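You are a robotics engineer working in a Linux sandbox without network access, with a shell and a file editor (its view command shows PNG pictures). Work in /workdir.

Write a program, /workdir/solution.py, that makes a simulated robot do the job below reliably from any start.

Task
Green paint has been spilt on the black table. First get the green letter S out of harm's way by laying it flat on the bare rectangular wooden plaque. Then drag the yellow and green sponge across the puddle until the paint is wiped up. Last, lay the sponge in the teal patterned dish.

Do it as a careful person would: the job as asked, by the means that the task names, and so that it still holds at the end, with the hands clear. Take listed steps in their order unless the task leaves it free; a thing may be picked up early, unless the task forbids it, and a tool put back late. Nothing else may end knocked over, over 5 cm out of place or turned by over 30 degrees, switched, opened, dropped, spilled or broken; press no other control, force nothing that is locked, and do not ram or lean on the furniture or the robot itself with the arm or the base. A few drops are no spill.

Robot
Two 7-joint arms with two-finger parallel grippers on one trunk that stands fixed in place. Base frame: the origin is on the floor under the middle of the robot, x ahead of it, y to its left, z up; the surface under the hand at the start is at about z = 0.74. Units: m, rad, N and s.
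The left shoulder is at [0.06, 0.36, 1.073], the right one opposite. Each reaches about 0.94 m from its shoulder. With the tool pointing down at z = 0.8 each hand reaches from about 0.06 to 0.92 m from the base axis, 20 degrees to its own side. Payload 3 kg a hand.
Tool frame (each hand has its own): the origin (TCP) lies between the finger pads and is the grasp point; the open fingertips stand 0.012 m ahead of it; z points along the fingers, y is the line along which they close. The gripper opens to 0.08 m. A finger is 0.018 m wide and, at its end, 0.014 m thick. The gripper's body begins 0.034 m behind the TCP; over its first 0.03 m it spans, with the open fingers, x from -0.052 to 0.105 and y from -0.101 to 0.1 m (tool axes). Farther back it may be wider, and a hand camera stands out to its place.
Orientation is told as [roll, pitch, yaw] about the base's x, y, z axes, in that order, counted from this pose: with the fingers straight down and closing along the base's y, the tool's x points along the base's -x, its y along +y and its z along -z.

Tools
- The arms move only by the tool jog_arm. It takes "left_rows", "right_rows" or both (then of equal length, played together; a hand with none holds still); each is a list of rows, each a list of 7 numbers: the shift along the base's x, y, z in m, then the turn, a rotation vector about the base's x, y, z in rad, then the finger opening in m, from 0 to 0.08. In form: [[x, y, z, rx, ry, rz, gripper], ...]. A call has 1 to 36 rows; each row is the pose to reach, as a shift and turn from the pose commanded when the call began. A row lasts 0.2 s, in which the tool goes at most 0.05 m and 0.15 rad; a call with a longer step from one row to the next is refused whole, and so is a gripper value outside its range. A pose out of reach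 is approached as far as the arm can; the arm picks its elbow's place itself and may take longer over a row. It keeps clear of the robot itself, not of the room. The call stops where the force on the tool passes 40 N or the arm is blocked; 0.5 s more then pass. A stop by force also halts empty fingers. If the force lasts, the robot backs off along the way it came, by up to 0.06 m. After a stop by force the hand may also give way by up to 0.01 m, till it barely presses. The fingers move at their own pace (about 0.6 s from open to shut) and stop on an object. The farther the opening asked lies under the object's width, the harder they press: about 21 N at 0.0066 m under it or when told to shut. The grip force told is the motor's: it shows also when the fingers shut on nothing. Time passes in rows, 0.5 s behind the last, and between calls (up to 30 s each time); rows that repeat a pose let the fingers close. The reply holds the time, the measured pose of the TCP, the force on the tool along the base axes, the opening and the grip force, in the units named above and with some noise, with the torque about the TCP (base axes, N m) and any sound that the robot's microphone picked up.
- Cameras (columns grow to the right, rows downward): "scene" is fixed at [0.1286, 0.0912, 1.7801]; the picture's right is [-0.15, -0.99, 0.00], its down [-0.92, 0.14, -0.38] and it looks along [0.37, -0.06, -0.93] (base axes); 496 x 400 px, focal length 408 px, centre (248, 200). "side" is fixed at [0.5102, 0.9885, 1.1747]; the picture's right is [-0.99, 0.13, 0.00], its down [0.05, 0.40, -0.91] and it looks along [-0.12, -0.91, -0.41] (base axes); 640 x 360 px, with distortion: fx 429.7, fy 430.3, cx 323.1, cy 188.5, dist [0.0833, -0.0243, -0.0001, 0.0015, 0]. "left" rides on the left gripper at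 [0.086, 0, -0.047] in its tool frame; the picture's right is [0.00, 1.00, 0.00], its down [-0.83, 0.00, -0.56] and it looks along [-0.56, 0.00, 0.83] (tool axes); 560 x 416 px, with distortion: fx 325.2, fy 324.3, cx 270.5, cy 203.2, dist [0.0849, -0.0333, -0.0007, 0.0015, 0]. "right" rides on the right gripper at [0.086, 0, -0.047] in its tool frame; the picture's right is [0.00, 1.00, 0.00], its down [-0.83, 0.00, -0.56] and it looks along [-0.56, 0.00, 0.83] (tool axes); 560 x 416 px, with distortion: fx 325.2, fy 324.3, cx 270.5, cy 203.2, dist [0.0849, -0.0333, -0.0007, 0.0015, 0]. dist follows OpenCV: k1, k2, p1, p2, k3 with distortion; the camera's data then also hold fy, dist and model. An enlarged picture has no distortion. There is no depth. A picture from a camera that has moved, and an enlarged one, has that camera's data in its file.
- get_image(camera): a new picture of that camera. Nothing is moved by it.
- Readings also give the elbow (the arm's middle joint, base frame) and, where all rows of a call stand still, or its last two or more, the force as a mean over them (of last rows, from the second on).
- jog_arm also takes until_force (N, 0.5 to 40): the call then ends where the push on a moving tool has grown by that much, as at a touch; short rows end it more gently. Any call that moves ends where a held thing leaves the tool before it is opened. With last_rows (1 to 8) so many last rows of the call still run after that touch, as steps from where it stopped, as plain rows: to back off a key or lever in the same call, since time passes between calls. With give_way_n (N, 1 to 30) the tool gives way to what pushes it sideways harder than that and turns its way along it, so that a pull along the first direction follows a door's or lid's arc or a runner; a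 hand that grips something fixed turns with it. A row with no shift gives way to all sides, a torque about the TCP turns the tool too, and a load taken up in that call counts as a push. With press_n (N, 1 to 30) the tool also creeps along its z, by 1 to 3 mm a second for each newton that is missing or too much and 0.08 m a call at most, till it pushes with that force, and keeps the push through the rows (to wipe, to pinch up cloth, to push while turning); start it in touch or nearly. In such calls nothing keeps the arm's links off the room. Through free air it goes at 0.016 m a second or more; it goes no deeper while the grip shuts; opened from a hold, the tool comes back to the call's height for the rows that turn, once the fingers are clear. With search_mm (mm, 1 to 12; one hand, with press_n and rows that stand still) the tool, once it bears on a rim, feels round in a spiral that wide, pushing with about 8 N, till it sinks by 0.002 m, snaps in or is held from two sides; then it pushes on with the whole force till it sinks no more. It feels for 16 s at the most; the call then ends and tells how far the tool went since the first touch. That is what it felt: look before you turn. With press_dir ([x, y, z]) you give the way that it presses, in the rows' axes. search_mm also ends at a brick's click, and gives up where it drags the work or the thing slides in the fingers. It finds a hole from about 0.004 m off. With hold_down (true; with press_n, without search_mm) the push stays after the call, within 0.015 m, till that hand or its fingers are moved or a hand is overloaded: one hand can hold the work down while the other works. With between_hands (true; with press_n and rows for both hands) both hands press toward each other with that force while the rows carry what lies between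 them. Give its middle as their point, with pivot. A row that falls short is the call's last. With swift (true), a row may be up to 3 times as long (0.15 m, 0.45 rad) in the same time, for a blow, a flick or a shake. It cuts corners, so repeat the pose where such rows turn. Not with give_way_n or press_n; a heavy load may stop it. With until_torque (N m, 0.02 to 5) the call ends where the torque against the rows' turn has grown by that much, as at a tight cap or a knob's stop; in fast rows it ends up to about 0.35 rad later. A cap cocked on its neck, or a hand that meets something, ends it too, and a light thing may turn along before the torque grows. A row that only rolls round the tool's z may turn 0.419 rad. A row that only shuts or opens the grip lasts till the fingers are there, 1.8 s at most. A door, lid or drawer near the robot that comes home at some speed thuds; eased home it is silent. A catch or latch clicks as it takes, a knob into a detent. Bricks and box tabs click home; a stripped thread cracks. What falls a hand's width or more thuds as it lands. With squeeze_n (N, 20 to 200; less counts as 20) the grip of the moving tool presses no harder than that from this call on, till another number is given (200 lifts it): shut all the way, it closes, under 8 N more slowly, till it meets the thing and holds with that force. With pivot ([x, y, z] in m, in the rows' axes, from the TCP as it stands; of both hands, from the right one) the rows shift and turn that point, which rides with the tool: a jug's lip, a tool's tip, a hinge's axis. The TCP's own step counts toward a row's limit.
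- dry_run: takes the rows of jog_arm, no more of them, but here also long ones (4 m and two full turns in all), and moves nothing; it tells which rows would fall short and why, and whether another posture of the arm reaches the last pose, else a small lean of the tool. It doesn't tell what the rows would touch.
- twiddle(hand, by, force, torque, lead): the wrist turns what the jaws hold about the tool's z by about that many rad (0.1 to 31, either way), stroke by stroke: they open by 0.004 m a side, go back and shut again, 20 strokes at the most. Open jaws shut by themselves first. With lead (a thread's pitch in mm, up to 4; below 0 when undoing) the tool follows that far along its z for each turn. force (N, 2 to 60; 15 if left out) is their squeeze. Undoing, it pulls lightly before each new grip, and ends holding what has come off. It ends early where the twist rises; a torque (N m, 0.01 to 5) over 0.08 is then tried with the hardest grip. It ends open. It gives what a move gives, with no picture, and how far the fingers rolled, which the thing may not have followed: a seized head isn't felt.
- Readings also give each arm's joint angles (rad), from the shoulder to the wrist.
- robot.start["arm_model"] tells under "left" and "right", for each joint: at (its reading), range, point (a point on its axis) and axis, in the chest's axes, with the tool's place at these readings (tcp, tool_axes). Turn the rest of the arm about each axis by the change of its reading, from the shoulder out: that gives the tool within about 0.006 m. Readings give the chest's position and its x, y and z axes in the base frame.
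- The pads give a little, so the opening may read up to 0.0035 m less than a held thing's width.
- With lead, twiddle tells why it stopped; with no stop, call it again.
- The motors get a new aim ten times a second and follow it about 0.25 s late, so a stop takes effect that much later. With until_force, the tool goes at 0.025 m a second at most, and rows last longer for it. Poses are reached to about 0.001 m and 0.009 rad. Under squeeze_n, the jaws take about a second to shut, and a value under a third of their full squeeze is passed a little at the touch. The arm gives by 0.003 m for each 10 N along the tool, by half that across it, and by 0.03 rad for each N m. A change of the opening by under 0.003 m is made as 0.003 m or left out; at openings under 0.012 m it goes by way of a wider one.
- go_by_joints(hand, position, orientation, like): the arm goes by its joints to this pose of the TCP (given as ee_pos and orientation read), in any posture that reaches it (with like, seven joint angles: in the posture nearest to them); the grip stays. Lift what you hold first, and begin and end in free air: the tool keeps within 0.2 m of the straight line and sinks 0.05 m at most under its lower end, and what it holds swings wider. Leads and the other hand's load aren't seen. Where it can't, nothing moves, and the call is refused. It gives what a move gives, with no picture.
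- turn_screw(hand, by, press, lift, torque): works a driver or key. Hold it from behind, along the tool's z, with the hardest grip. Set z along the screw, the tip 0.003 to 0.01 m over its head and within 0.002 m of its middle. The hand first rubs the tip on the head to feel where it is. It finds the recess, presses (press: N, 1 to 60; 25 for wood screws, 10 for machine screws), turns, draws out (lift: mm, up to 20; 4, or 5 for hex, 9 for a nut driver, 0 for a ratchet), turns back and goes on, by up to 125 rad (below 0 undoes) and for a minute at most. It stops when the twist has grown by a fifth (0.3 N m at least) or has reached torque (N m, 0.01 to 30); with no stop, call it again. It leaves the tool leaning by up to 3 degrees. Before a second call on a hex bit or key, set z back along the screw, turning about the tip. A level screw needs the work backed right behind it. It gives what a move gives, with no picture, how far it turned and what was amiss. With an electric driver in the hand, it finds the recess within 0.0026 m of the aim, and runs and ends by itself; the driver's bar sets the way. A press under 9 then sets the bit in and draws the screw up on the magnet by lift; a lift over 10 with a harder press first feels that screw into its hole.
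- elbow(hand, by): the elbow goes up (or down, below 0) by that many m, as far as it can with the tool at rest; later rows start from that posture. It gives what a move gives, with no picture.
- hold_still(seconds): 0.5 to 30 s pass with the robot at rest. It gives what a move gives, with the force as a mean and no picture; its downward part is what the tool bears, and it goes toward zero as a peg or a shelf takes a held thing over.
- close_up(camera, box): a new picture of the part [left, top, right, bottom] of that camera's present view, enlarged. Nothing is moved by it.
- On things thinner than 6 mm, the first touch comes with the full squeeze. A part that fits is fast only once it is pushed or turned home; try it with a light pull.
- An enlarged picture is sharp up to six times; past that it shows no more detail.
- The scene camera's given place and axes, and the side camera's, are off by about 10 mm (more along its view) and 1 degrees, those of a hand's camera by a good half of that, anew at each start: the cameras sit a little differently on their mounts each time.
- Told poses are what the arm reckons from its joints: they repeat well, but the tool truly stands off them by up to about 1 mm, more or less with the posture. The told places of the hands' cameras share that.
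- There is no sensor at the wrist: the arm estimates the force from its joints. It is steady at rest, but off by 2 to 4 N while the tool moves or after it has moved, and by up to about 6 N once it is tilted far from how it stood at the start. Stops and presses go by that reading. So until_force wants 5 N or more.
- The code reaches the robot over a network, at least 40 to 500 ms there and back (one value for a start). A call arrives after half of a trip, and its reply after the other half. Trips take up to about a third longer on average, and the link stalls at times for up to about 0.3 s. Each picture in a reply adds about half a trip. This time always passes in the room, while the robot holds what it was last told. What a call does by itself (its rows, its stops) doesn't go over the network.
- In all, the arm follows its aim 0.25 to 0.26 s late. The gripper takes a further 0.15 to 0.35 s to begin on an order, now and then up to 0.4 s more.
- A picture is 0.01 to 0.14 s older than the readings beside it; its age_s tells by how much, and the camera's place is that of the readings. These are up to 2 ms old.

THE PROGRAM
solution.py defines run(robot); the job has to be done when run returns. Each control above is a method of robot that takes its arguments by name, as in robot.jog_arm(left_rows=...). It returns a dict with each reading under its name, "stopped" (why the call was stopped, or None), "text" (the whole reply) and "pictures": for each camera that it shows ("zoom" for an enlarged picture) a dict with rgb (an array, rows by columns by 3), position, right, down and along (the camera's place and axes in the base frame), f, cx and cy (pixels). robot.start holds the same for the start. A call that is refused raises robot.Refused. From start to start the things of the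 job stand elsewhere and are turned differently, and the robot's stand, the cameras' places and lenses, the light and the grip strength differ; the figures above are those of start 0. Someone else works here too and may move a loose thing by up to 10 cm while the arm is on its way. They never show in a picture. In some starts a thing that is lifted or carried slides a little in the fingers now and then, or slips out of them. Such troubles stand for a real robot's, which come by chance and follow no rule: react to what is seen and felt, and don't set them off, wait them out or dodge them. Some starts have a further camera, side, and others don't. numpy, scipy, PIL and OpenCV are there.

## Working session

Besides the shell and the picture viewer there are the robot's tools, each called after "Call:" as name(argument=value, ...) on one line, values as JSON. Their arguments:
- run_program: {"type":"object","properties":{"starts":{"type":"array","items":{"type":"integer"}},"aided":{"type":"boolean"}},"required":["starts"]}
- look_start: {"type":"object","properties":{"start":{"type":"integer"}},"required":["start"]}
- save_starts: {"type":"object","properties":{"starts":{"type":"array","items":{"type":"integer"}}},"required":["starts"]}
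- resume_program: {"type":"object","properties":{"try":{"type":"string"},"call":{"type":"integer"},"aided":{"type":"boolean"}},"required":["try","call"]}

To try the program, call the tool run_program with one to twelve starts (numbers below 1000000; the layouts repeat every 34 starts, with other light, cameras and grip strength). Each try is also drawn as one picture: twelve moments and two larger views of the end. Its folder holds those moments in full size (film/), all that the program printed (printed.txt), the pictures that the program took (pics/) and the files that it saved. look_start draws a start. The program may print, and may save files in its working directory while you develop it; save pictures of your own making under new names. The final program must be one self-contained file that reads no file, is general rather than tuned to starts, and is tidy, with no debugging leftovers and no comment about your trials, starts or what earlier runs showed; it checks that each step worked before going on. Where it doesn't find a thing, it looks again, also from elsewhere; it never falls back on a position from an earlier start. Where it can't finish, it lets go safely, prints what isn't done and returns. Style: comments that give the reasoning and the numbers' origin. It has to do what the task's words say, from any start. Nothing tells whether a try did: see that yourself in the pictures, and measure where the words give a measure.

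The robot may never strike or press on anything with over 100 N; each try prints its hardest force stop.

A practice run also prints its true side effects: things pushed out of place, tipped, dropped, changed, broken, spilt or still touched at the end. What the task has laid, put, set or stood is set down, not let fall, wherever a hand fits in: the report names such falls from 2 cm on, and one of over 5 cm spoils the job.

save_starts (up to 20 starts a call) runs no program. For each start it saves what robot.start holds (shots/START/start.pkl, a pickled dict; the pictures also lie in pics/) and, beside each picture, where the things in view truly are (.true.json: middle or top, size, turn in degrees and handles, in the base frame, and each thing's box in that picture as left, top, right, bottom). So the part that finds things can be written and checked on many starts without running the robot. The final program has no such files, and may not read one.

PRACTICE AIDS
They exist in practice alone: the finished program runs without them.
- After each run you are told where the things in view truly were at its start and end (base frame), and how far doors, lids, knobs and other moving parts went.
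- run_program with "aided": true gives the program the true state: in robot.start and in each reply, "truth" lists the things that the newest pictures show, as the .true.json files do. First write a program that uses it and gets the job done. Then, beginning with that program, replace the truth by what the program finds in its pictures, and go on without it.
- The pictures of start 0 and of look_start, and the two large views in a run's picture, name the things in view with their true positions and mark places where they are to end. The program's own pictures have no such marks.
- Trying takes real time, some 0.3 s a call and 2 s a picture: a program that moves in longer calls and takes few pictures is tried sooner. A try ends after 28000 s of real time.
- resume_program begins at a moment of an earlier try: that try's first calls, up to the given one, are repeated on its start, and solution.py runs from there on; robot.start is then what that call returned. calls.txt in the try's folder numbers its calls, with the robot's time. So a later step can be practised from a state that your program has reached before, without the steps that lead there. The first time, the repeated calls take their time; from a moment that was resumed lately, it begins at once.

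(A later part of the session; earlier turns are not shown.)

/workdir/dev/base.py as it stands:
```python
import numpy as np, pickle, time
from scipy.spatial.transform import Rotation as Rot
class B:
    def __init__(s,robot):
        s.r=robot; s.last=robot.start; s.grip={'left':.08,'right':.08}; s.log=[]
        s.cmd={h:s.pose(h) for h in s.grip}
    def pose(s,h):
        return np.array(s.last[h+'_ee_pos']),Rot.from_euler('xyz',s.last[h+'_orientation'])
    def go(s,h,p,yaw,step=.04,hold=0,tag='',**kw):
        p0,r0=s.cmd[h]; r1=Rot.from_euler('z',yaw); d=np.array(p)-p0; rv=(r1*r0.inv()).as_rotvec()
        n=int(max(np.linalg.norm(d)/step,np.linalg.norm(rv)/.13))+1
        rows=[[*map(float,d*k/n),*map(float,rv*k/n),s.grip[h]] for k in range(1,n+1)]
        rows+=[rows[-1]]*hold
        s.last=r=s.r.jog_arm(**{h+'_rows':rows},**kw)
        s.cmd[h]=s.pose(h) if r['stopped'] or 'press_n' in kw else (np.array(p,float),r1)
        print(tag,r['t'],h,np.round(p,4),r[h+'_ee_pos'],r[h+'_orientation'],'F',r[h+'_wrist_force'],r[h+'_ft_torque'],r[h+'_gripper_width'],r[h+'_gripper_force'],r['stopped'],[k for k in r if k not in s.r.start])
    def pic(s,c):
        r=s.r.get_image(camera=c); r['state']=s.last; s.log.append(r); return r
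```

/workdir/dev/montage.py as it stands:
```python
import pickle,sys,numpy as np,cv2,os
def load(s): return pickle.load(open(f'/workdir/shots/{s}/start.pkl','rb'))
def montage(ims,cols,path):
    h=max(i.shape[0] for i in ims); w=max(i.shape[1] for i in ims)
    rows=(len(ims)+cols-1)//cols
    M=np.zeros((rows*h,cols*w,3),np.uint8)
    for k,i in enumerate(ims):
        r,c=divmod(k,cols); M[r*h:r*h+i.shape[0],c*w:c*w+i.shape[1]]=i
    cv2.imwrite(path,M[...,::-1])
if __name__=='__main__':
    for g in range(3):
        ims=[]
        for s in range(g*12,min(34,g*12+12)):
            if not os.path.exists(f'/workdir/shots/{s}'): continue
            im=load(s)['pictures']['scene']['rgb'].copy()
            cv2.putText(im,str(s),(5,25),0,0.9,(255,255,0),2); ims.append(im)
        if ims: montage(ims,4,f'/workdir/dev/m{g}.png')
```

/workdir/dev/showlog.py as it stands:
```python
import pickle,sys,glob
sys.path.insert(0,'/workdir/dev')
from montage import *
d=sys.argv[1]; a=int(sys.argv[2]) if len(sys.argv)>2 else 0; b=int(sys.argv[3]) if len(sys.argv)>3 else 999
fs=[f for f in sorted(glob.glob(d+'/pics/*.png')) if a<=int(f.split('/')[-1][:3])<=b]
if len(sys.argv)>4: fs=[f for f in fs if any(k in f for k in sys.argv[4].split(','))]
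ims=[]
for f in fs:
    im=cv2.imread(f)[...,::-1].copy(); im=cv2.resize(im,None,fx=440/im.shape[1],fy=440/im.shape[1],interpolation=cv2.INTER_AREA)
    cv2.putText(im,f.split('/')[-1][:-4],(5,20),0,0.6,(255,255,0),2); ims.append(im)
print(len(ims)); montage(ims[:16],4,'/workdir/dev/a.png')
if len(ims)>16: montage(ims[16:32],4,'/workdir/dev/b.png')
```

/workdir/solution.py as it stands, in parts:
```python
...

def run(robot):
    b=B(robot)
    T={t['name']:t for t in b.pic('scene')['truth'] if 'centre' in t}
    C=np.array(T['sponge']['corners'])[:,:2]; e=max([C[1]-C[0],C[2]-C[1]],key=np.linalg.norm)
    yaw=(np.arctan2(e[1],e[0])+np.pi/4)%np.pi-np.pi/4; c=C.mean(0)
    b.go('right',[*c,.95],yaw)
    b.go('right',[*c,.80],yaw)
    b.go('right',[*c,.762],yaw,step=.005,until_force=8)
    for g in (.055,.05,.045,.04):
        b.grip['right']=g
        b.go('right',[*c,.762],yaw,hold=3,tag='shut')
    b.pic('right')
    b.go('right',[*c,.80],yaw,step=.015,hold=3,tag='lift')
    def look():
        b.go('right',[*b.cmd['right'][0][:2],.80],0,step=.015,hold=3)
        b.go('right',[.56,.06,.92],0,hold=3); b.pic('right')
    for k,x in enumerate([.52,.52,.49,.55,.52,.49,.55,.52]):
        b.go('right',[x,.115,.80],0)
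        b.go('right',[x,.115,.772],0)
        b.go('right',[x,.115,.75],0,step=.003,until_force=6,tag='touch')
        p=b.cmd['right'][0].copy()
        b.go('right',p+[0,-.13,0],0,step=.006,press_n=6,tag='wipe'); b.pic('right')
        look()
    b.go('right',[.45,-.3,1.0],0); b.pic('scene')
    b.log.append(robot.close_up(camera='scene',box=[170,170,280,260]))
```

Call:
resume_program(try="runs/004_start0", call=27, aided=true)

```text
start 0: the program ran to its end; ended at 162 s after 77 calls; force stops 0; side effects: sponge is still touched; picture: runs/005_start0/film.png
truly, at the start (base frame, m): daisy letter middle [0.688, 0.074, 0.758], turned -90.0 degrees; bare plaque middle [0.458, 0.456, 0.749], turned 49.0 degrees; sponge middle [0.438, -0.03, 0.756]; patterned dish top [0.472, -0.286, 0.745], turned -56.0 degrees; flowered mug middle [0.761, -0.095, 0.791], turned -154.0 degrees; mosaic letter middle [0.668, 0.372, 0.755], turned -90.0 degrees; filler crumb middle [0.519, 0.252, 0.741], turned -90.0 degrees; stencilled serif letter middle [0.563, 0.206, 0.755], turned -90.0 degrees; filler crumb middle [0.662, -0.032, 0.741], turned -39.0 degrees; stencilled tee letter middle [0.665, 0.499, 0.755], turned -90.0 degrees; tub lid middle [0.754, 0.21, 0.789], turned -144.0 degrees; patterned dish middle [0.472, -0.286, 0.75], turned -56.0 degrees; filler tub middle [0.754, 0.21, 0.765], turned -144.0 degrees; painted crate middle [0.93, -0.339, 0.829], turned -150.0 degrees; filler crumb middle [0.586, 0.589, 0.741], turned 14.0 degrees; jar lid middle [0.917, 0.384, 0.819], turned -155.0 degrees
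truly, at the end (base frame, m): daisy letter middle [0.457, 0.457, 0.776], turned -31.0 degrees; bare plaque middle [0.458, 0.456, 0.749], turned 49.0 degrees; sponge middle [0.45, -0.302, 0.99]; patterned dish top [0.472, -0.286, 0.745], turned -56.0 degrees; patterned dish middle [0.472, -0.286, 0.75], turned -56.0 degrees; filler crumb middle [0.586, 0.589, 0.741], turned 14.0 degrees; stencilled tee letter middle [0.665, 0.499, 0.755], turned -90.0 degrees; flowered mug middle [0.761, -0.095, 0.791], turned -154.0 degrees; filler crumb middle [0.662, -0.032, 0.741], turned -39.0 degrees; mosaic letter middle [0.668, 0.372, 0.755], turned -90.0 degrees
truly, parts that move: phone cover turns from 0 (shut) to 175 (open) degrees: -0 at the start, -0 to -0 on the way, -0 at the end
6.5 stopped in row 6 (right hand): the force on the tool changed by as much as was asked; the commanded pose now lies on the row's line, as far along as the tool got ["right joints allow a turn about the tool's z of", 'stopped in row 6 (right hand)']
wipe 140.7 right [ 0.5501 -0.0156  0.76  ] [0.5502, -0.0139, 0.7584] [0.002, -0.002, 0.0] F [-0.1, 4.9, 6.6] [-0.04, -0.05, -0.2] 0.0422 7.0 None ["right joints allow a turn about the tool's z of"]
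 142.8 right [ 0.5502 -0.0139  0.8   ] [0.5494, -0.0157, 0.7965] [-0.004, 0.0, -0.002] F [-0.1, 0.7, -0.6] [0.04, -0.02, -0.01] 0.0422 6.6 None ['left_mean force', 'right_mean force', "right joints allow a turn about the tool's z of"]
 144.8 right [0.56 0.06 0.92] [0.5593, 0.0576, 0.9167] [-0.004, 0.0, -0.002] F [-0.2, 1.0, 0.5] [0.03, -0.06, -0.01] 0.0422 6.1 None ['left_mean force', 'right_mean force', "right joints allow a turn about the tool's z of"]
 146.4 right [0.52  0.115 0.8  ] [0.5196, 0.1132, 0.7965] [-0.004, 0.0, -0.002] F [0.8, -0.8, -0.2] [0.06, 0.14, -0.12] 0.0422 7.2 None ["right joints allow a turn about the tool's z of"]
 147.3 right [0.52  0.115 0.772] [0.5196, 0.1133, 0.769] [-0.002, 0.0, -0.002] F [0.6, -0.5, 0.3] [0.06, 0.14, 0.04] 0.0422 6.8 None ["right joints allow a turn about the tool's z of"]
touch 149.2 right [0.52  0.115 0.75 ] [0.5201, 0.114, 0.7595] [-0.004, 0.0, -0.002] F [0.9, 0.7, 2.3] [-0.06, 0.14, -0.21] 0.0422 6.6 stopped in row 6 (right hand): the force on the tool changed by as much as was asked; the commanded pose now lies on the row's line, as far along as the tool got ["right joints allow a turn about the tool's z of", 'stopped in row 6 (right hand)']
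wipe 154.2 right [ 0.5201 -0.016   0.7595] [0.52, -0.0151, 0.7586] [0.009, 0.005, 0.0] F [0.2, 3.8, 5.7] [-0.04, 0.04, -0.12] 0.0422 7.1 None ["right joints allow a turn about the tool's z of"]
 156.3 right [ 0.52   -0.0151  0.8   ] [0.5195, -0.0173, 0.7972] [-0.004, -0.002, 0.0] F [-0.5, -0.5, 1.5] [-0.01, 0.03, -0.18] 0.0422 6.5 None ['left_mean force', 'right_mean force', "right joints allow a turn about the tool's z of"]
 158.4 right [0.56 0.06 0.92] [0.5593, 0.0575, 0.9172] [-0.004, -0.002, 0.0] F [-0.8, 0.7, -0.2] [-0.22, -0.18, -0.07] 0.0422 6.4 None ['left_mean force', 'right_mean force', "right joints allow a turn about the tool's z of"]
 161.2 right [ 0.45 -0.3   1.  ] [0.4492, -0.3016, 0.9965] [-0.006, 0.0, 0.0] F [0.0, 0.9, 0.6] [0.02, 0.03, 0.03] 0.0422 6.5 None ["right joints allow a turn about the tool's z of"]
```

```bash
cd /workdir; head -22 runs/005_start0/printed.txt | cut -c1-170; python3 dev/showlog.py runs/005_start0 30 999 right,zoom; python3 - <<'E'
import cv2,glob,numpy as np,sys
sys.path.insert(0,'dev')
from montage import montage
fs=sorted(glob.glob('runs/005_start0/pics/*right.png'))
print(fs)
ims=[cv2.resize(np.clip(cv2.imread(f)[:220,80:480,::-1]*2.0,0,255).astype(np.uint8),None,fx=1.2,fy=1.2) for f in fs[-15::2]]
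montage(ims,4,'dev/b.png')
E
```

```text
 36.5 right [ 0.438 -0.03   0.95 ] [0.4377, -0.0293, 0.9502] [0.002, 0.003, 1.763] F [-1.6, -0.4, 0.4] [0.08, -0.27, -0.06] 0.0802 0.1 None ["right joints allow a turn ab
 37.9 right [ 0.438 -0.03   0.8  ] [0.438, -0.0297, 0.8006] [-0.002, 0.0, 1.764] F [-0.6, 0.2, 1.1] [0.07, -0.03, -0.02] 0.0802 0.1 None ["right joints allow a turn about
 40.2 right [ 0.438 -0.03   0.762] [0.4378, -0.0301, 0.762] [-0.002, 0.0, 1.764] F [-0.7, 0.6, 1.3] [-0.06, 0.21, -0.1] 0.0802 0.1 None ["right joints allow a turn about 
shut 42.0 right [ 0.438 -0.03   0.762] [0.4379, -0.0301, 0.7622] [-0.002, 0.0, 1.764] F [-0.5, 0.7, 1.5] [-0.07, 0.22, -0.1] 0.0566 3.3 None ['left_mean force', 'right_me
shut 43.0 right [ 0.438 -0.03   0.762] [0.4379, -0.0301, 0.7623] [-0.002, 0.0, 1.764] F [-0.7, 0.5, 1.6] [-0.04, 0.2, -0.11] 0.049 4.9 stopped in row 2 (right hand): the 
shut 44.2 right [ 0.438 -0.03   0.762] [0.4379, -0.0301, 0.7625] [-0.002, 0.0, 1.764] F [-0.8, 0.8, 1.4] [-0.07, 0.21, -0.1] 0.0448 6.4 stopped in row 4 (right hand): the
shut 46.2 right [ 0.438 -0.03   0.762] [0.4379, -0.0301, 0.7624] [-0.002, 0.0, 1.764] F [-0.5, 0.5, 1.2] [-0.02, 0.21, -0.07] 0.0422 6.6 None ['left_mean force', 'right_m
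lift 48.2 right [ 0.438 -0.03   0.8  ] [0.4379, -0.0302, 0.7994] [-0.002, 0.0, 1.764] F [-0.6, 0.1, -1.3] [0.04, -0.05, -0.25] 0.0422 7.0 None ['left_mean force', 'right_
 51.6 right [0.52  0.115 0.8  ] [0.5206, 0.1148, 0.7994] [-0.002, 0.002, 0.0] F [0.6, -1.6, 0.3] [0.3, -0.04, -0.12] 0.0422 6.4 None ["right joints allow a turn about the
 52.5 right [0.52  0.115 0.772] [0.5201, 0.1152, 0.7723] [0.002, 0.0, 0.004] F [1.8, -0.8, 1.5] [0.11, 0.03, -0.12] 0.0422 6.4 None ["right joints allow a turn about the 
touch 54.5 right [0.52  0.115 0.75 ] [0.5206, 0.1157, 0.7602] [0.0, 0.0, 0.004] F [1.3, -0.7, 3.1] [-0.04, -0.05, -0.11] 0.0422 7.0 stopped in row 7 (right hand): the for
wipe 59.6 right [ 0.5206 -0.0143  0.7602] [0.5205, -0.0124, 0.7584] [0.004, -0.004, -0.003] F [0.7, 2.9, 6.7] [0.06, 0.05, 0.04] 0.0422 7.1 None ["right joints allow a tu
 61.6 right [ 0.5205 -0.0124  0.8   ] [0.5202, -0.0153, 0.7979] [-0.002, 0.0, -0.004] F [0.4, 0.1, -1.1] [0.0, -0.06, -0.1] 0.0422 6.7 None ['left_mean force', 'right_mea
 63.6 right [0.56 0.06 0.92] [0.559, 0.0573, 0.9176] [-0.002, 0.007, -0.004] F [-0.5, -0.5, 1.0] [0.06, -0.08, 0.04] 0.0422 6.5 None ['left_mean force', 'right_mean force
 65.3 right [0.52  0.115 0.8  ] [0.5198, 0.1125, 0.7977] [-0.002, 0.007, -0.004] F [1.9, -0.4, 1.2] [0.12, 0.05, 0.02] 0.0422 6.3 None ["right joints allow a turn about t
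 66.3 right [0.52  0.115 0.772] [0.5198, 0.1123, 0.7693] [-0.002, 0.007, -0.004] F [0.2, 1.0, 0.7] [-0.09, -0.04, 0.0] 0.0422 6.8 None ["right joints allow a turn about t
touch 68.3 right [0.52  0.115 0.75 ] [0.5204, 0.1132, 0.7597] [-0.002, 0.007, -0.004] F [1.0, 1.2, 3.4] [-0.27, -0.04, -0.13] 0.0422 7.0 stopped in row 7 (right hand): th
wipe 73.3 right [ 0.5204 -0.0168  0.7597] [0.5197, -0.0163, 0.7586] [0.0, -0.002, 0.004] F [0.1, 4.1, 6.1] [-0.17, 0.09, 0.01] 0.0422 6.9 None ["right joints allow a turn
 75.4 right [ 0.5197 -0.0163  0.8   ] [0.5196, -0.0178, 0.7976] [-0.004, -0.002, -0.002] F [1.1, -0.2, 0.6] [0.1, 0.21, -0.11] 0.0422 7.1 None ['left_mean force', 'right_
 77.4 right [0.56 0.06 0.92] [0.5601, 0.0588, 0.9177] [-0.004, -0.002, -0.002] F [-0.5, 0.2, 0.5] [0.11, -0.13, -0.06] 0.0422 6.6 None ['left_mean force', 'right_mean for
 79.0 right [0.49  0.115 0.8  ] [0.49, 0.1135, 0.7977] [-0.004, -0.003, -0.004] F [-0.1, -1.3, 1.1] [0.38, -0.1, -0.12] 0.0422 7.3 None ["right joints allow a turn about 
 79.9 right [0.49  0.115 0.772] [0.4902, 0.1145, 0.7705] [-0.002, -0.003, -0.004] F [1.3, 0.2, 1.8] [-0.06, 0.18, -0.18] 0.0422 7.1 None ["right joints allow a turn about
18
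['runs/005_start0/pics/044_right.png', 'runs/005_start0/pics/053_right.png', 'runs/005_start0/pics/056_right.png', 'runs/005_start0/pics/063_right.png', 'runs/005_start0/pics/066_right.png', 'runs/005_start0/pics/073_right.png', 'runs/005_start0/pics/076_right.png', 'runs/005_start0/pics/083_right.png', 'runs/005_start0/pics/086_right.png', 'runs/005_start0/pics/093_right.png', 'runs/005_start0/pics/096_right.png', 'runs/005_start0/pics/103_right.png', 'runs/005_start0/pics/106_right.png', 'runs/005_start0/pics/112_right.png', 'runs/005_start0/pics/116_right.png', 'runs/005_start0/pics/122_right.png', 'runs/005_start0/pics/126_right.png']
```

View /workdir/dev/a.png

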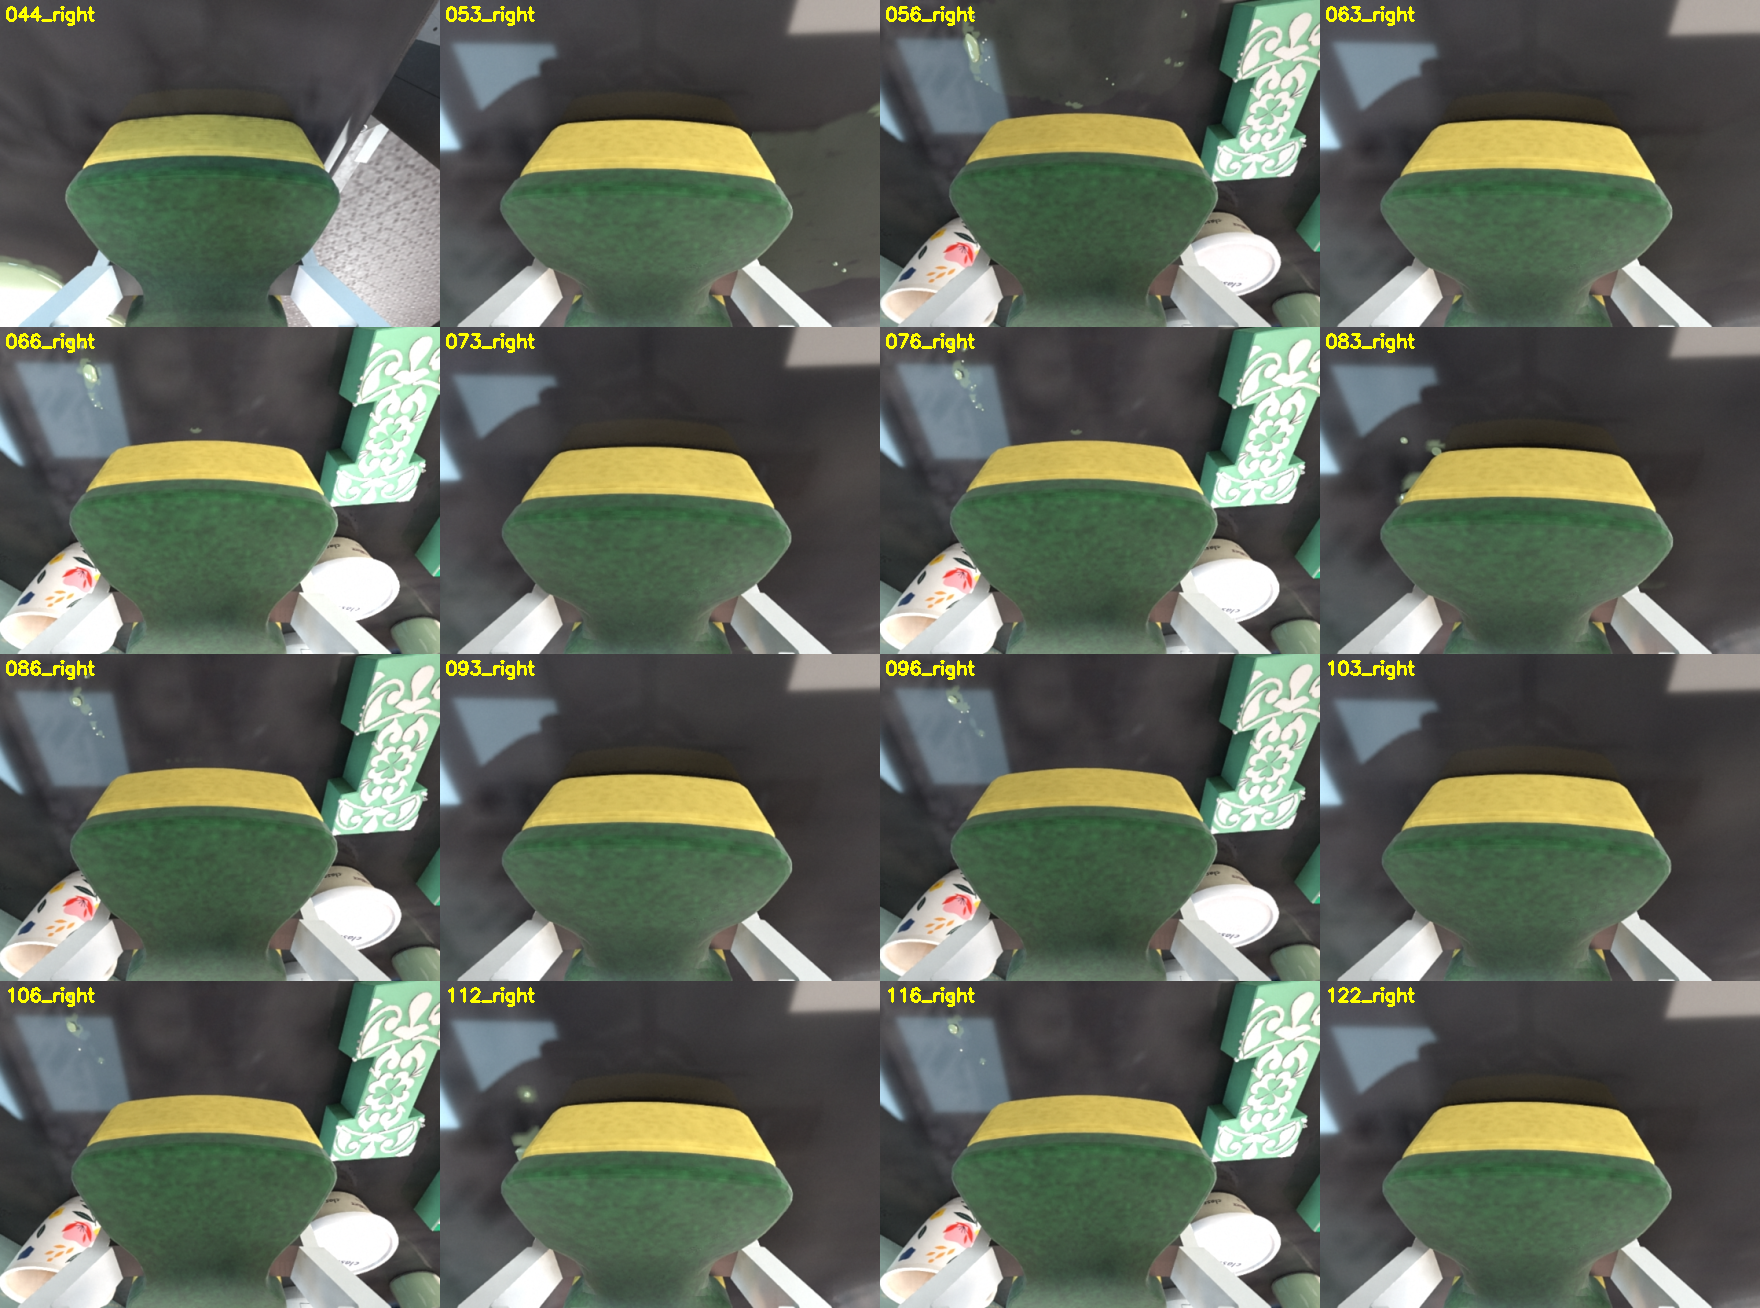

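View /workdir/dev/b.png

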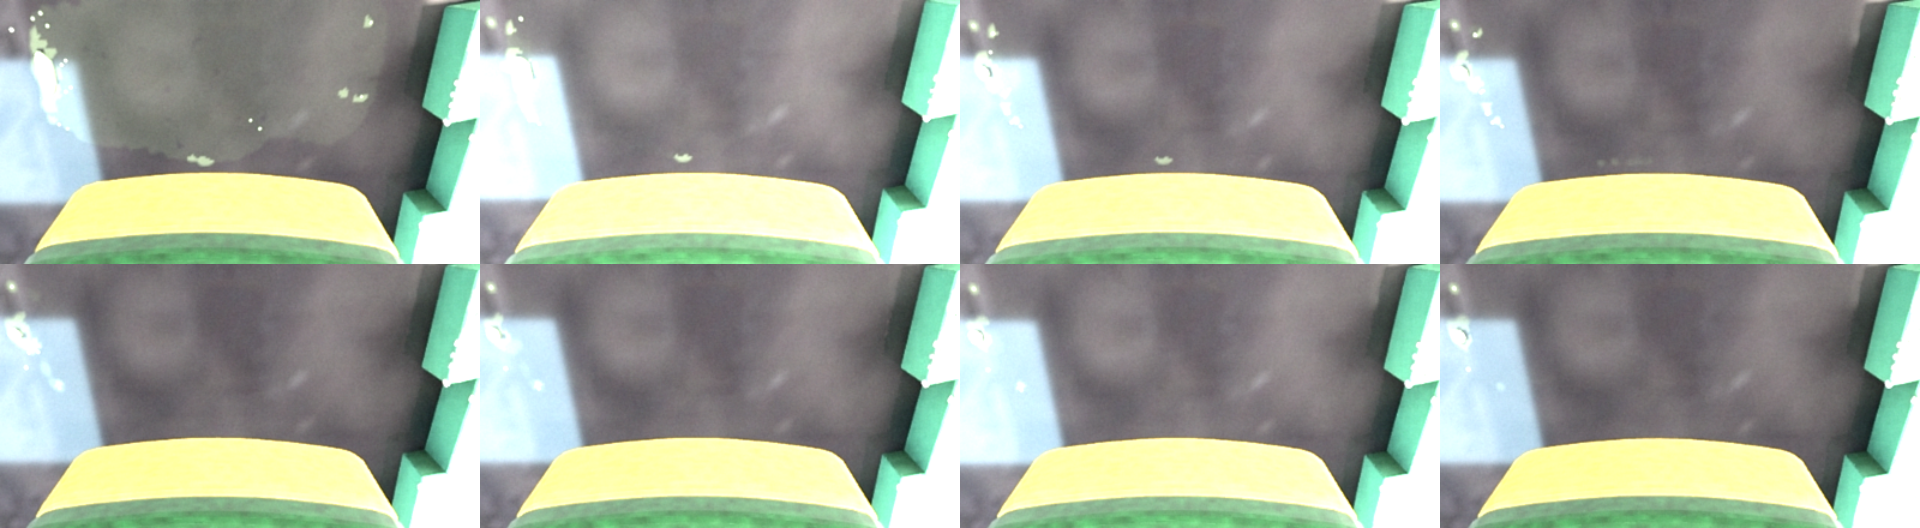

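```bash
cd /workdir; ls runs/005_start0/pics | head; python3 - <<'E'
s=open('dev/base.py').read()
s+='''
def run(robot):
    b=B(robot); T={}
    def see(c):
        for t in b.pic(c)['truth']:
            if 'centre' in t and 'crumb' not in t['name']:
                o=T.get(t['name'])
                if o and (np.linalg.norm(np.subtract(o['centre'],t['centre']))>.003 or abs(o.get('yaw',0)-t.get('yaw',0))>2): print('   CHANGE',t['name'],o['centre'],o.get('yaw'),'->',t['centre'],t.get('yaw'),t.get('tilt'))
                T[t['name']]=t
    b.go('left',[.45,.6,1.05],0); b.go('right',[.45,-.6,1.05],0)
    see('scene')
    def sg():
        S=T['daisy letter']; a=np.radians(S['yaw']+90)
        c=np.array(S['centre'][:2])-.003*np.array([np.cos(a),np.sin(a)]); a=(a+np.pi/2)%np.pi-np.pi/2
        return c,a+np.radians(-105),a
    b.grip['left']=.08
    c,yaw,a=sg(); b.go('left',[*c,.95],yaw+1.7); see('left')
    c,yaw,a=sg(); b.go('left',[*c,.88],yaw+.9); see('left')
    b.grip['left']=.037
    for z in (.87,.82):
        c,yaw,a=sg(); b.go('left',[*c,z],yaw); see('left')
    c,yaw,a=sg(); b.go('left',[*c,.795],yaw); see('left')
    b.go('left',[*c,.762],yaw,step=.005,until_force=8,tag='down')
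    b.grip['left']=0
    b.go('left',[*c,.762],yaw,hold=4,tag='shut'); see('left')
    b.go('left',[*c,.83],yaw,step=.015,hold=3,tag='lift'); see('left')
    def pg():
        P=T['bare plaque']; pa=np.radians(P['yaw']); pa=(pa-a+np.pi/2)%np.pi-np.pi/2+a
        return np.array(P['centre'][:2]),pa+np.radians(-105)
    d,yaw=pg(); b.go('left',[*d,.83],yaw,step=.03); see('left')
    d,yaw=pg(); b.go('left',[*d,.80],yaw,step=.02); see('left')
    b.go('left',[*d,.772],yaw,step=.003,until_force=6,tag='set')
    b.grip['left']=.035
    b.go('left',b.cmd['left'][0],yaw,hold=4,tag='open')
    b.go('left',[*d,.92],yaw,step=.02); see('left')
    b.go('left',[.45,.6,1.05],0); see('scene')
    def pg():
        C=np.array(T['sponge']['corners'])[:,:2]; e=max([C[1]-C[0],C[2]-C[1]],key=np.linalg.norm)
        return C.mean(0),(np.arctan2(e[1],e[0])+np.pi/4)%np.pi-np.pi/4
    c,yaw=pg(); b.go('right',[*c,.93],yaw+(1.2 if yaw<.7 else -1.2)); see('right')
    for z in (.87,.80):
        c,yaw=pg(); b.go('right',[*c,z],yaw); see('right')
    c,yaw=pg(); b.go('right',[*c,.80],yaw)
    b.go('right',[*c,.762],yaw,step=.005,until_force=8)
    b.grip['right']=.038
    b.go('right',[*c,.762],yaw,hold=6,tag='shut'); see('right')
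    b.go('right',[*c,.79],yaw,step=.015,hold=3,tag='lift'); see('right')
    I=np.array(T['stencilled serif letter']['centre'][:2]); yaw=np.pi/2
    for k,(y,sg) in enumerate([(-.095,1),(-.16,1),(-.095,-1),(-.16,-1)]):
        p=I+[-.045-sg*.075,y]
        b.go('right',[*p,.79],yaw,step=.03)
        b.go('right',[*p,.75],yaw,step=.004,until_force=6,tag='touch')
        b.go('right',b.cmd['right'][0]+[sg*(.15 if sg>0 else .13),0,0],yaw,step=.006,press_n=6,tag='wipe')
        b.go('right',[*b.cmd['right'][0][:2],.79],yaw,step=.015)
    b.go('right',[*(I+[.02,-.13]),.92],0); see('right')
    def pg():
        P=T['patterned dish']; return np.array(P['centre'][:2]),(np.radians(P['yaw'])+np.pi/2)%np.pi-np.pi/2
    for z in (.95,.85,.80):
        d,yaw=pg(); b.go('right',[*d,z],yaw,step=.03); see('right')
    b.go('right',[*d,.755],yaw,step=.003,until_force=6,tag='set')
    b.grip['right']=.068
    b.go('right',b.cmd['right'][0],yaw,hold=4,tag='open')
    b.go('right',[*d,.95],yaw,step=.02); see('right')
    b.go('right',[.45,-.6,1.05],0); see('scene')
    pickle.dump(b.log,open('log.pkl','wb'))
'''
s=s.replace(",[k for k in r if k not in s.r.start])",")")
open('solution.py','w').write(s)
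E
```

```text
034_scene.json
034_scene.png
044_right.json
044_right.png
053_right.json
053_right.png
056_right.json
056_right.png
063_right.json
063_right.png
```

Call:
run_program(starts=[1,2,3,4,5,6,7,8,9,10,11,12], aided=true)

```text
start 1: the program ran to its end; ended at 111 s after 70 calls; force stops 1, the hardest at 42 N; side effects: dish was pushed out of place; dish is still touched; sponge is still touched; picture: runs/006_start1/film.png
truly, at the start (base frame, m): daisy letter middle [0.688, 0.024, 0.758], turned -90.0 degrees; bare plaque middle [0.494, 0.396, 0.749], turned 71.0 degrees; sponge middle [0.489, -0.09, 0.756]; patterned dish top [0.514, -0.388, 0.745], turned 85.0 degrees; filler crumb middle [0.519, 0.202, 0.741], turned -90.0 degrees; stencilled serif letter middle [0.563, 0.157, 0.755], turned -90.0 degrees; mosaic letter middle [0.668, 0.323, 0.755], turned -90.0 degrees; patterned dish middle [0.514, -0.388, 0.75], turned 85.0 degrees; tub lid middle [0.754, 0.161, 0.789], turned -144.0 degrees; filler tub middle [0.754, 0.161, 0.765], turned -144.0 degrees; stencilled tee letter middle [0.665, 0.449, 0.755], turned -90.0 degrees; flowered mug middle [0.761, -0.145, 0.791], turned -154.0 degrees; filler crumb middle [0.662, -0.082, 0.741], turned -39.0 degrees
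truly, at the end (base frame, m): daisy letter middle [0.764, -0.047, 0.758], turned -91.0 degrees; bare plaque middle [0.494, 0.396, 0.749], turned 71.0 degrees; sponge middle [0.449, -0.601, 1.045]; patterned dish top [0.449, -0.601, 1.029], turned 0.0 degrees; patterned dish middle [0.449, -0.601, 1.034], turned 0.0 degrees; filler crumb middle [0.586, 0.539, 0.741], turned 14.0 degrees; stencilled tee letter middle [0.665, 0.449, 0.755], turned -90.0 degrees
truly, parts that move: phone cover turns from 0 (shut) to 175 (open) degrees: -0 at the start, -0 to -0 on the way, -0 at the end
ght [ 0.593 -0.003  0.75 ] [0.5929, -0.0031, 0.7594] [0.002, 0.0, 1.578] F [0.9, -0.4, 3.0] [0.03, 0.2, -0.08] 0.0394 7.9 stopped in row 11 (right hand): the force on the tool changed by as much as was asked; the commanded pose now lies on the row's line, as far along as the tool got
wipe 90.0 right [ 0.4629 -0.0031  0.7594] [0.4642, -0.0038, 0.7583] [-0.007, -0.002, 1.567] F [2.4, -0.8, 5.7] [0.09, 0.03, 0.02] 0.0394 7.6 None
 91.2 right [ 0.4642 -0.0038  0.79  ] [0.463, -0.0037, 0.7878] [0.007, -0.002, 1.569] F [0.4, -0.5, 0.5] [-0.09, 0.08, -0.11] 0.0392 7.2 None
 94.3 right [0.583 0.027 0.92 ] [0.5806, 0.0268, 0.9181] [0.007, 0.006, 0.005] F [2.0, -0.5, 1.8] [0.18, 0.17, -0.09] 0.0392 7.8 None
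   CHANGE sponge [0.489, -0.09, 0.783] None -> [0.581, 0.027, 0.911] None None
 98.0 right [ 0.514 -0.388  0.95 ] [0.5119, -0.3881, 0.9479] [0.005, 0.002, 1.485] F [1.0, 1.2, 0.7] [-0.08, 0.06, -0.07] 0.0392 7.4 None
   CHANGE sponge [0.581, 0.027, 0.911] None -> [0.512, -0.388, 0.941] None None
 99.4 right [ 0.514 -0.388  0.85 ] [0.5118, -0.3879, 0.8478] [0.005, 0.004, 1.482] F [0.1, -0.6, 1.5] [0.07, -0.12, -0.01] 0.0392 7.0 None
   CHANGE sponge [0.512, -0.388, 0.941] None -> [0.512, -0.388, 0.841] None None
 100.5 right [ 0.514 -0.388  0.8  ] [0.5118, -0.3879, 0.7983] [0.005, 0.004, 1.482] F [0.8, -0.8, 1.4] [0.1, 0.15, 0.05] 0.0392 7.2 None
   CHANGE sponge [0.512, -0.388, 0.841] None -> [0.512, -0.388, 0.791] None None
set 104.1 right [ 0.514 -0.388  0.755] [0.5128, -0.3878, 0.7645] [0.005, 0.004, 1.482] F [-0.8, -0.4, 3.8] [-0.03, -0.06, -0.02] 0.0394 7.6 stopped in row 15 (right hand): the force on the tool changed by as much as was asked; the commanded pose now lies on the row's line, as far along as the tool got
open 105.6 right [ 0.5128 -0.3878  0.7645] [0.5122, -0.3878, 0.7642] [0.003, -0.005, 1.482] F [-0.1, -0.2, 2.0] [0.01, 0.11, -0.06] 0.065 0.0 None
 108.2 right [ 0.514 -0.388  0.95 ] [0.5137, -0.3888, 0.9483] [0.005, -0.004, 1.482] F [0.4, -1.6, -1.7] [0.28, 0.11, 0.03] 0.0648 0.0 None
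   CHANGE sponge [0.512, -0.388, 0.791] None -> [0.513, -0.389, 0.945] None None
   CHANGE patterned dish [0.514, -0.388, 0.75] 85.0 -> [0.513, -0.389, 0.934] 85.0 0
 111.2 right [ 0.45 -0.6   1.05] [0.4493, -0.6008, 1.0485] [0.007, -0.002, 0.0] F [-0.1, 0.3, -2.9] [-0.08, 0.34, -0.03] 0.065 0.0 None
   CHANGE sponge [0.513, -0.389, 0.945] None -> [0.449, -0.601, 1.045] None None
   CHANGE patterned dish [0.513, -0.389, 0.934] 85.0 -> [0.449, -0.601, 1.034] 0.0 0

start 2: the program ran to its end; ended at 115 s after 70 calls; force stops 1, the hardest at 40 N; side effects: dish was pushed out of place; dish is still touched; sponge is still touched; picture: runs/006_start2/film.png
truly, at the start (base frame, m): daisy letter middle [0.72, 0.062, 0.758], turned -83.0 degrees; bare plaque middle [0.468, 0.409, 0.749], turned -121.0 degrees; sponge middle [0.458, -0.111, 0.756]; patterned dish top [0.483, -0.348, 0.745], turned 16.0 degrees; stencilled serif letter middle [0.563, 0.207, 0.755], turned -90.0 degrees; filler crumb middle [0.519, 0.252, 0.741], turned -90.0 degrees; mosaic letter middle [0.668, 0.373, 0.755], turned -90.0 degrees; tub lid middle [0.754, 0.211, 0.789], turned -144.0 degrees; patterned dish middle [0.483, -0.348, 0.75], turned 16.0 degrees; filler tub middle [0.754, 0.211, 0.765], turned -144.0 degrees; flowered mug middle [0.761, -0.095, 0.791], turned -154.0 degrees; stencilled tee letter middle [0.665, 0.499, 0.755], turned -90.0 degrees; filler crumb middle [0.662, -0.032, 0.741], turned -39.0 degrees; jar lid middle [0.878, 0.133, 0.805], turned -97.0 degrees; mint paint jar middle [0.878, 0.133, 0.775], turned -97.0 degrees; jar lid middle [0.917, 0.384, 0.819], turned -155.0 degrees
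truly, at the end (base frame, m): daisy letter middle [0.704, 0.071, 0.758], turned -94.0 degrees; bare plaque middle [0.468, 0.409, 0.749], turned -121.0 degrees; sponge middle [0.45, -0.6, 1.046]; patterned dish top [0.451, -0.6, 1.03], turned 0.0 degrees; patterned dish middle [0.451, -0.6, 1.035], turned 0.0 degrees; stencilled tee letter middle [0.665, 0.499, 0.755], turned -90.0 degrees; mosaic letter middle [0.668, 0.373, 0.755], turned -90.0 degrees
truly, parts that move: phone cover turns from 0 (shut) to 175 (open) degrees: -0 at the start, -0 to -0 on the way, -0 at the end
75 8.5 stopped in row 10 (right hand): the force on the tool changed by as much as was asked; the commanded pose now lies on the row's line, as far along as the tool got
wipe 92.8 right [0.4613 0.0473 0.7598] [0.4631, 0.0465, 0.757] [-0.007, -0.002, 1.571] F [5.0, 0.3, 6.6] [0.01, 0.18, 0.05] 0.0375 8.6 None
 94.0 right [0.4631 0.0465 0.79  ] [0.4609, 0.0468, 0.7866] [0.0, 0.0, 1.573] F [0.5, -0.4, -0.5] [0.01, 0.04, -0.06] 0.0375 8.0 None
 97.9 right [0.583 0.077 0.92 ] [0.5808, 0.0766, 0.917] [0.007, 0.002, 0.002] F [0.2, 0.2, 0.1] [0.01, 0.07, 0.04] 0.0375 7.9 None
   CHANGE daisy letter [0.655, 0.082, 0.758] -84.0 -> [0.704, 0.071, 0.758] -94.0 0
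   CHANGE sponge [0.458, -0.111, 0.783] None -> [0.581, 0.077, 0.911] None None
   CHANGE jar lid [0.917, 0.384, 0.819] -155.0 -> [0.878, 0.133, 0.805] -97.0 0
 101.8 right [ 0.483 -0.348  0.95 ] [0.4805, -0.3483, 0.9465] [0.002, -0.002, 0.282] F [0.5, -0.5, 0.4] [0.08, 0.13, -0.02] 0.0375 8.2 None
   CHANGE sponge [0.581, 0.077, 0.911] None -> [0.481, -0.348, 0.94] None None
 103.4 right [ 0.483 -0.348  0.85 ] [0.4805, -0.3484, 0.8466] [0.002, 0.0, 0.281] F [-0.2, 0.0, 1.4] [-0.08, 0.09, 0.07] 0.0375 8.3 None
   CHANGE sponge [0.481, -0.348, 0.94] None -> [0.481, -0.348, 0.841] None None
 105.0 right [ 0.483 -0.348  0.8  ] [0.4804, -0.348, 0.7965] [0.0, 0.0, 0.281] F [0.6, -0.4, -0.9] [0.03, 0.17, 0.06] 0.0372 8.3 None
   CHANGE sponge [0.481, -0.348, 0.841] None -> [0.48, -0.348, 0.791] None None
set 108.7 right [ 0.483 -0.348  0.755] [0.4814, -0.3483, 0.7641] [0.0, 0.0, 0.281] F [-0.3, -0.6, 1.3] [0.09, 0.01, 0.03] 0.0375 8.3 stopped in row 14 (right hand): the force on the tool changed by as much as was asked; the commanded pose now lies on the row's line, as far along as the tool got
open 110.3 right [ 0.4814 -0.3483  0.7641] [0.4804, -0.3478, 0.7632] [0.0, 0.0, 0.281] F [-0.2, 0.6, 1.4] [0.0, -0.03, 0.05] 0.0641 0.0 None
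 112.9 right [ 0.483 -0.348  0.95 ] [0.4814, -0.3482, 0.9482] [0.0, 0.0, 0.281] F [-0.5, -0.6, -3.1] [0.1, 0.05, -0.2] 0.0641 0.1 None
   CHANGE sponge [0.48, -0.348, 0.791] None -> [0.482, -0.348, 0.946] None None
   CHANGE patterned dish [0.483, -0.348, 0.75] 16.0 -> [0.483, -0.348, 0.935] 16.0 0
 115.1 right [ 0.45 -0.6   1.05] [0.4491, -0.6, 1.0486] [0.009, 0.0, 0.002] F [0.6, -0.6, -2.9] [-0.03, 0.22, -0.12] 0.0641 0.1 None
   CHANGE sponge [0.482, -0.348, 0.946] None -> [0.45, -0.6, 1.046] None None
   CHANGE patterned dish [0.483, -0.348, 0.935] 16.0 -> [0.451, -0.6, 1.035] 0.0 0

start 3: the program ran to its end; ended at 148 s after 70 calls; force stops 0; side effects: dish was pushed out of place; sponge was dropped, not set down; dish was dropped, not set down; sponge was let fall 101 cm into its place; picture: runs/006_start3/film.png
truly, at the start (base frame, m): daisy letter middle [0.638, 0.024, 0.758], turned -90.0 degrees; bare plaque middle [0.405, 0.422, 0.749], turned 179.0 degrees; sponge middle [0.372, -0.119, 0.756]; patterned dish top [0.4, -0.325, 0.745], turned 102.0 degrees; tub lid middle [0.704, 0.16, 0.789], turned -144.0 degrees; mosaic letter middle [0.618, 0.322, 0.755], turned -90.0 degrees; filler tub middle [0.704, 0.16, 0.765], turned -144.0 degrees; stencilled serif letter middle [0.513, 0.156, 0.755], turned -90.0 degrees; flowered mug middle [0.711, -0.145, 0.791], turned -154.0 degrees; stencilled tee letter middle [0.615, 0.449, 0.755], turned -90.0 degrees; jar lid middle [0.867, 0.334, 0.819], turned -155.0 degrees; filler crumb middle [0.612, -0.082, 0.741], turned -39.0 degrees; jar lid middle [0.828, 0.082, 0.805], turned -97.0 degrees; sage paint jar middle [0.867, 0.334, 0.782], turned -155.0 degrees; mint paint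 jar middle [0.828, 0.082, 0.775], turned -97.0 degrees; patterned dish middle [0.4, -0.325, 0.75], turned 102.0 degrees
truly, at the end (base frame, m): daisy letter middle [0.408, 0.424, 0.776], turned -90.0 degrees; bare plaque middle [0.405, 0.422, 0.749], turned 179.0 degrees; sponge middle [0.461, -0.657, 0.021]; patterned dish top [0.454, -0.667, 0.005], turned -165.0 degrees; stencilled tee letter middle [0.615, 0.449, 0.755], turned -90.0 degrees; mosaic letter middle [0.618, 0.322, 0.755], turned -90.0 degrees
truly, parts that move: phone cover turns from 0 (shut) to 175 (open) degrees: -0 at the start, -0 to -0 on the way, -0 at the end
869] [0.007, 0.0, 1.567] F [1.8, 1.8, -1.2] [-0.21, 0.24, -0.03] 0.0407 6.8 None
touch 113.6 right [ 0.543 -0.004  0.75 ] [0.5418, -0.0043, 0.7591] [0.005, 0.0, 1.567] F [2.8, 2.8, 1.5] [-0.33, 0.35, 0.03] 0.0407 7.6 stopped in row 10 (right hand): the force on the tool changed by as much as was asked; the commanded pose now lies on the row's line, as far along as the tool got
wipe 119.1 right [ 0.4118 -0.0043  0.7591] [0.4131, -0.0044, 0.757] [-0.003, -0.004, 1.574] F [6.3, 3.0, 7.2] [-0.2, 0.46, -0.04] 0.0407 7.7 None
 120.7 right [ 0.4131 -0.0044  0.79  ] [0.4103, -0.0046, 0.7876] [0.009, 0.005, 1.567] F [2.0, 3.6, 0.2] [-0.32, 0.41, 0.22] 0.0407 7.6 None
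 124.2 right [0.533 0.026 0.92 ] [0.5303, 0.0263, 0.9173] [0.007, 0.009, 0.003] F [2.4, 2.0, -0.9] [-0.22, 0.34, 0.02] 0.0407 6.9 None
   CHANGE sponge [0.372, -0.119, 0.784] None -> [0.532, 0.025, 0.91] None None
 128.4 right [ 0.4   -0.325  0.95 ] [0.3974, -0.325, 0.9471] [0.002, 0.003, -1.363] F [3.1, 1.8, 0.2] [-0.45, 0.43, 0.04] 0.0407 7.4 None
   CHANGE sponge [0.532, 0.025, 0.91] None -> [0.398, -0.326, 0.94] None None
 130.9 right [ 0.4   -0.325  0.85 ] [0.3976, -0.3254, 0.8478] [0.004, 0.003, -1.36] F [3.1, 2.4, -0.9] [-0.29, 0.37, 0.12] 0.0407 6.9 None
   CHANGE sponge [0.398, -0.326, 0.94] None -> [0.398, -0.327, 0.841] None None
 133.2 right [ 0.4   -0.325  0.8  ] [0.3981, -0.3251, 0.7976] [0.002, 0.003, -1.36] F [1.3, 2.2, -1.2] [-0.24, 0.18, 0.14] 0.0407 7.4 None
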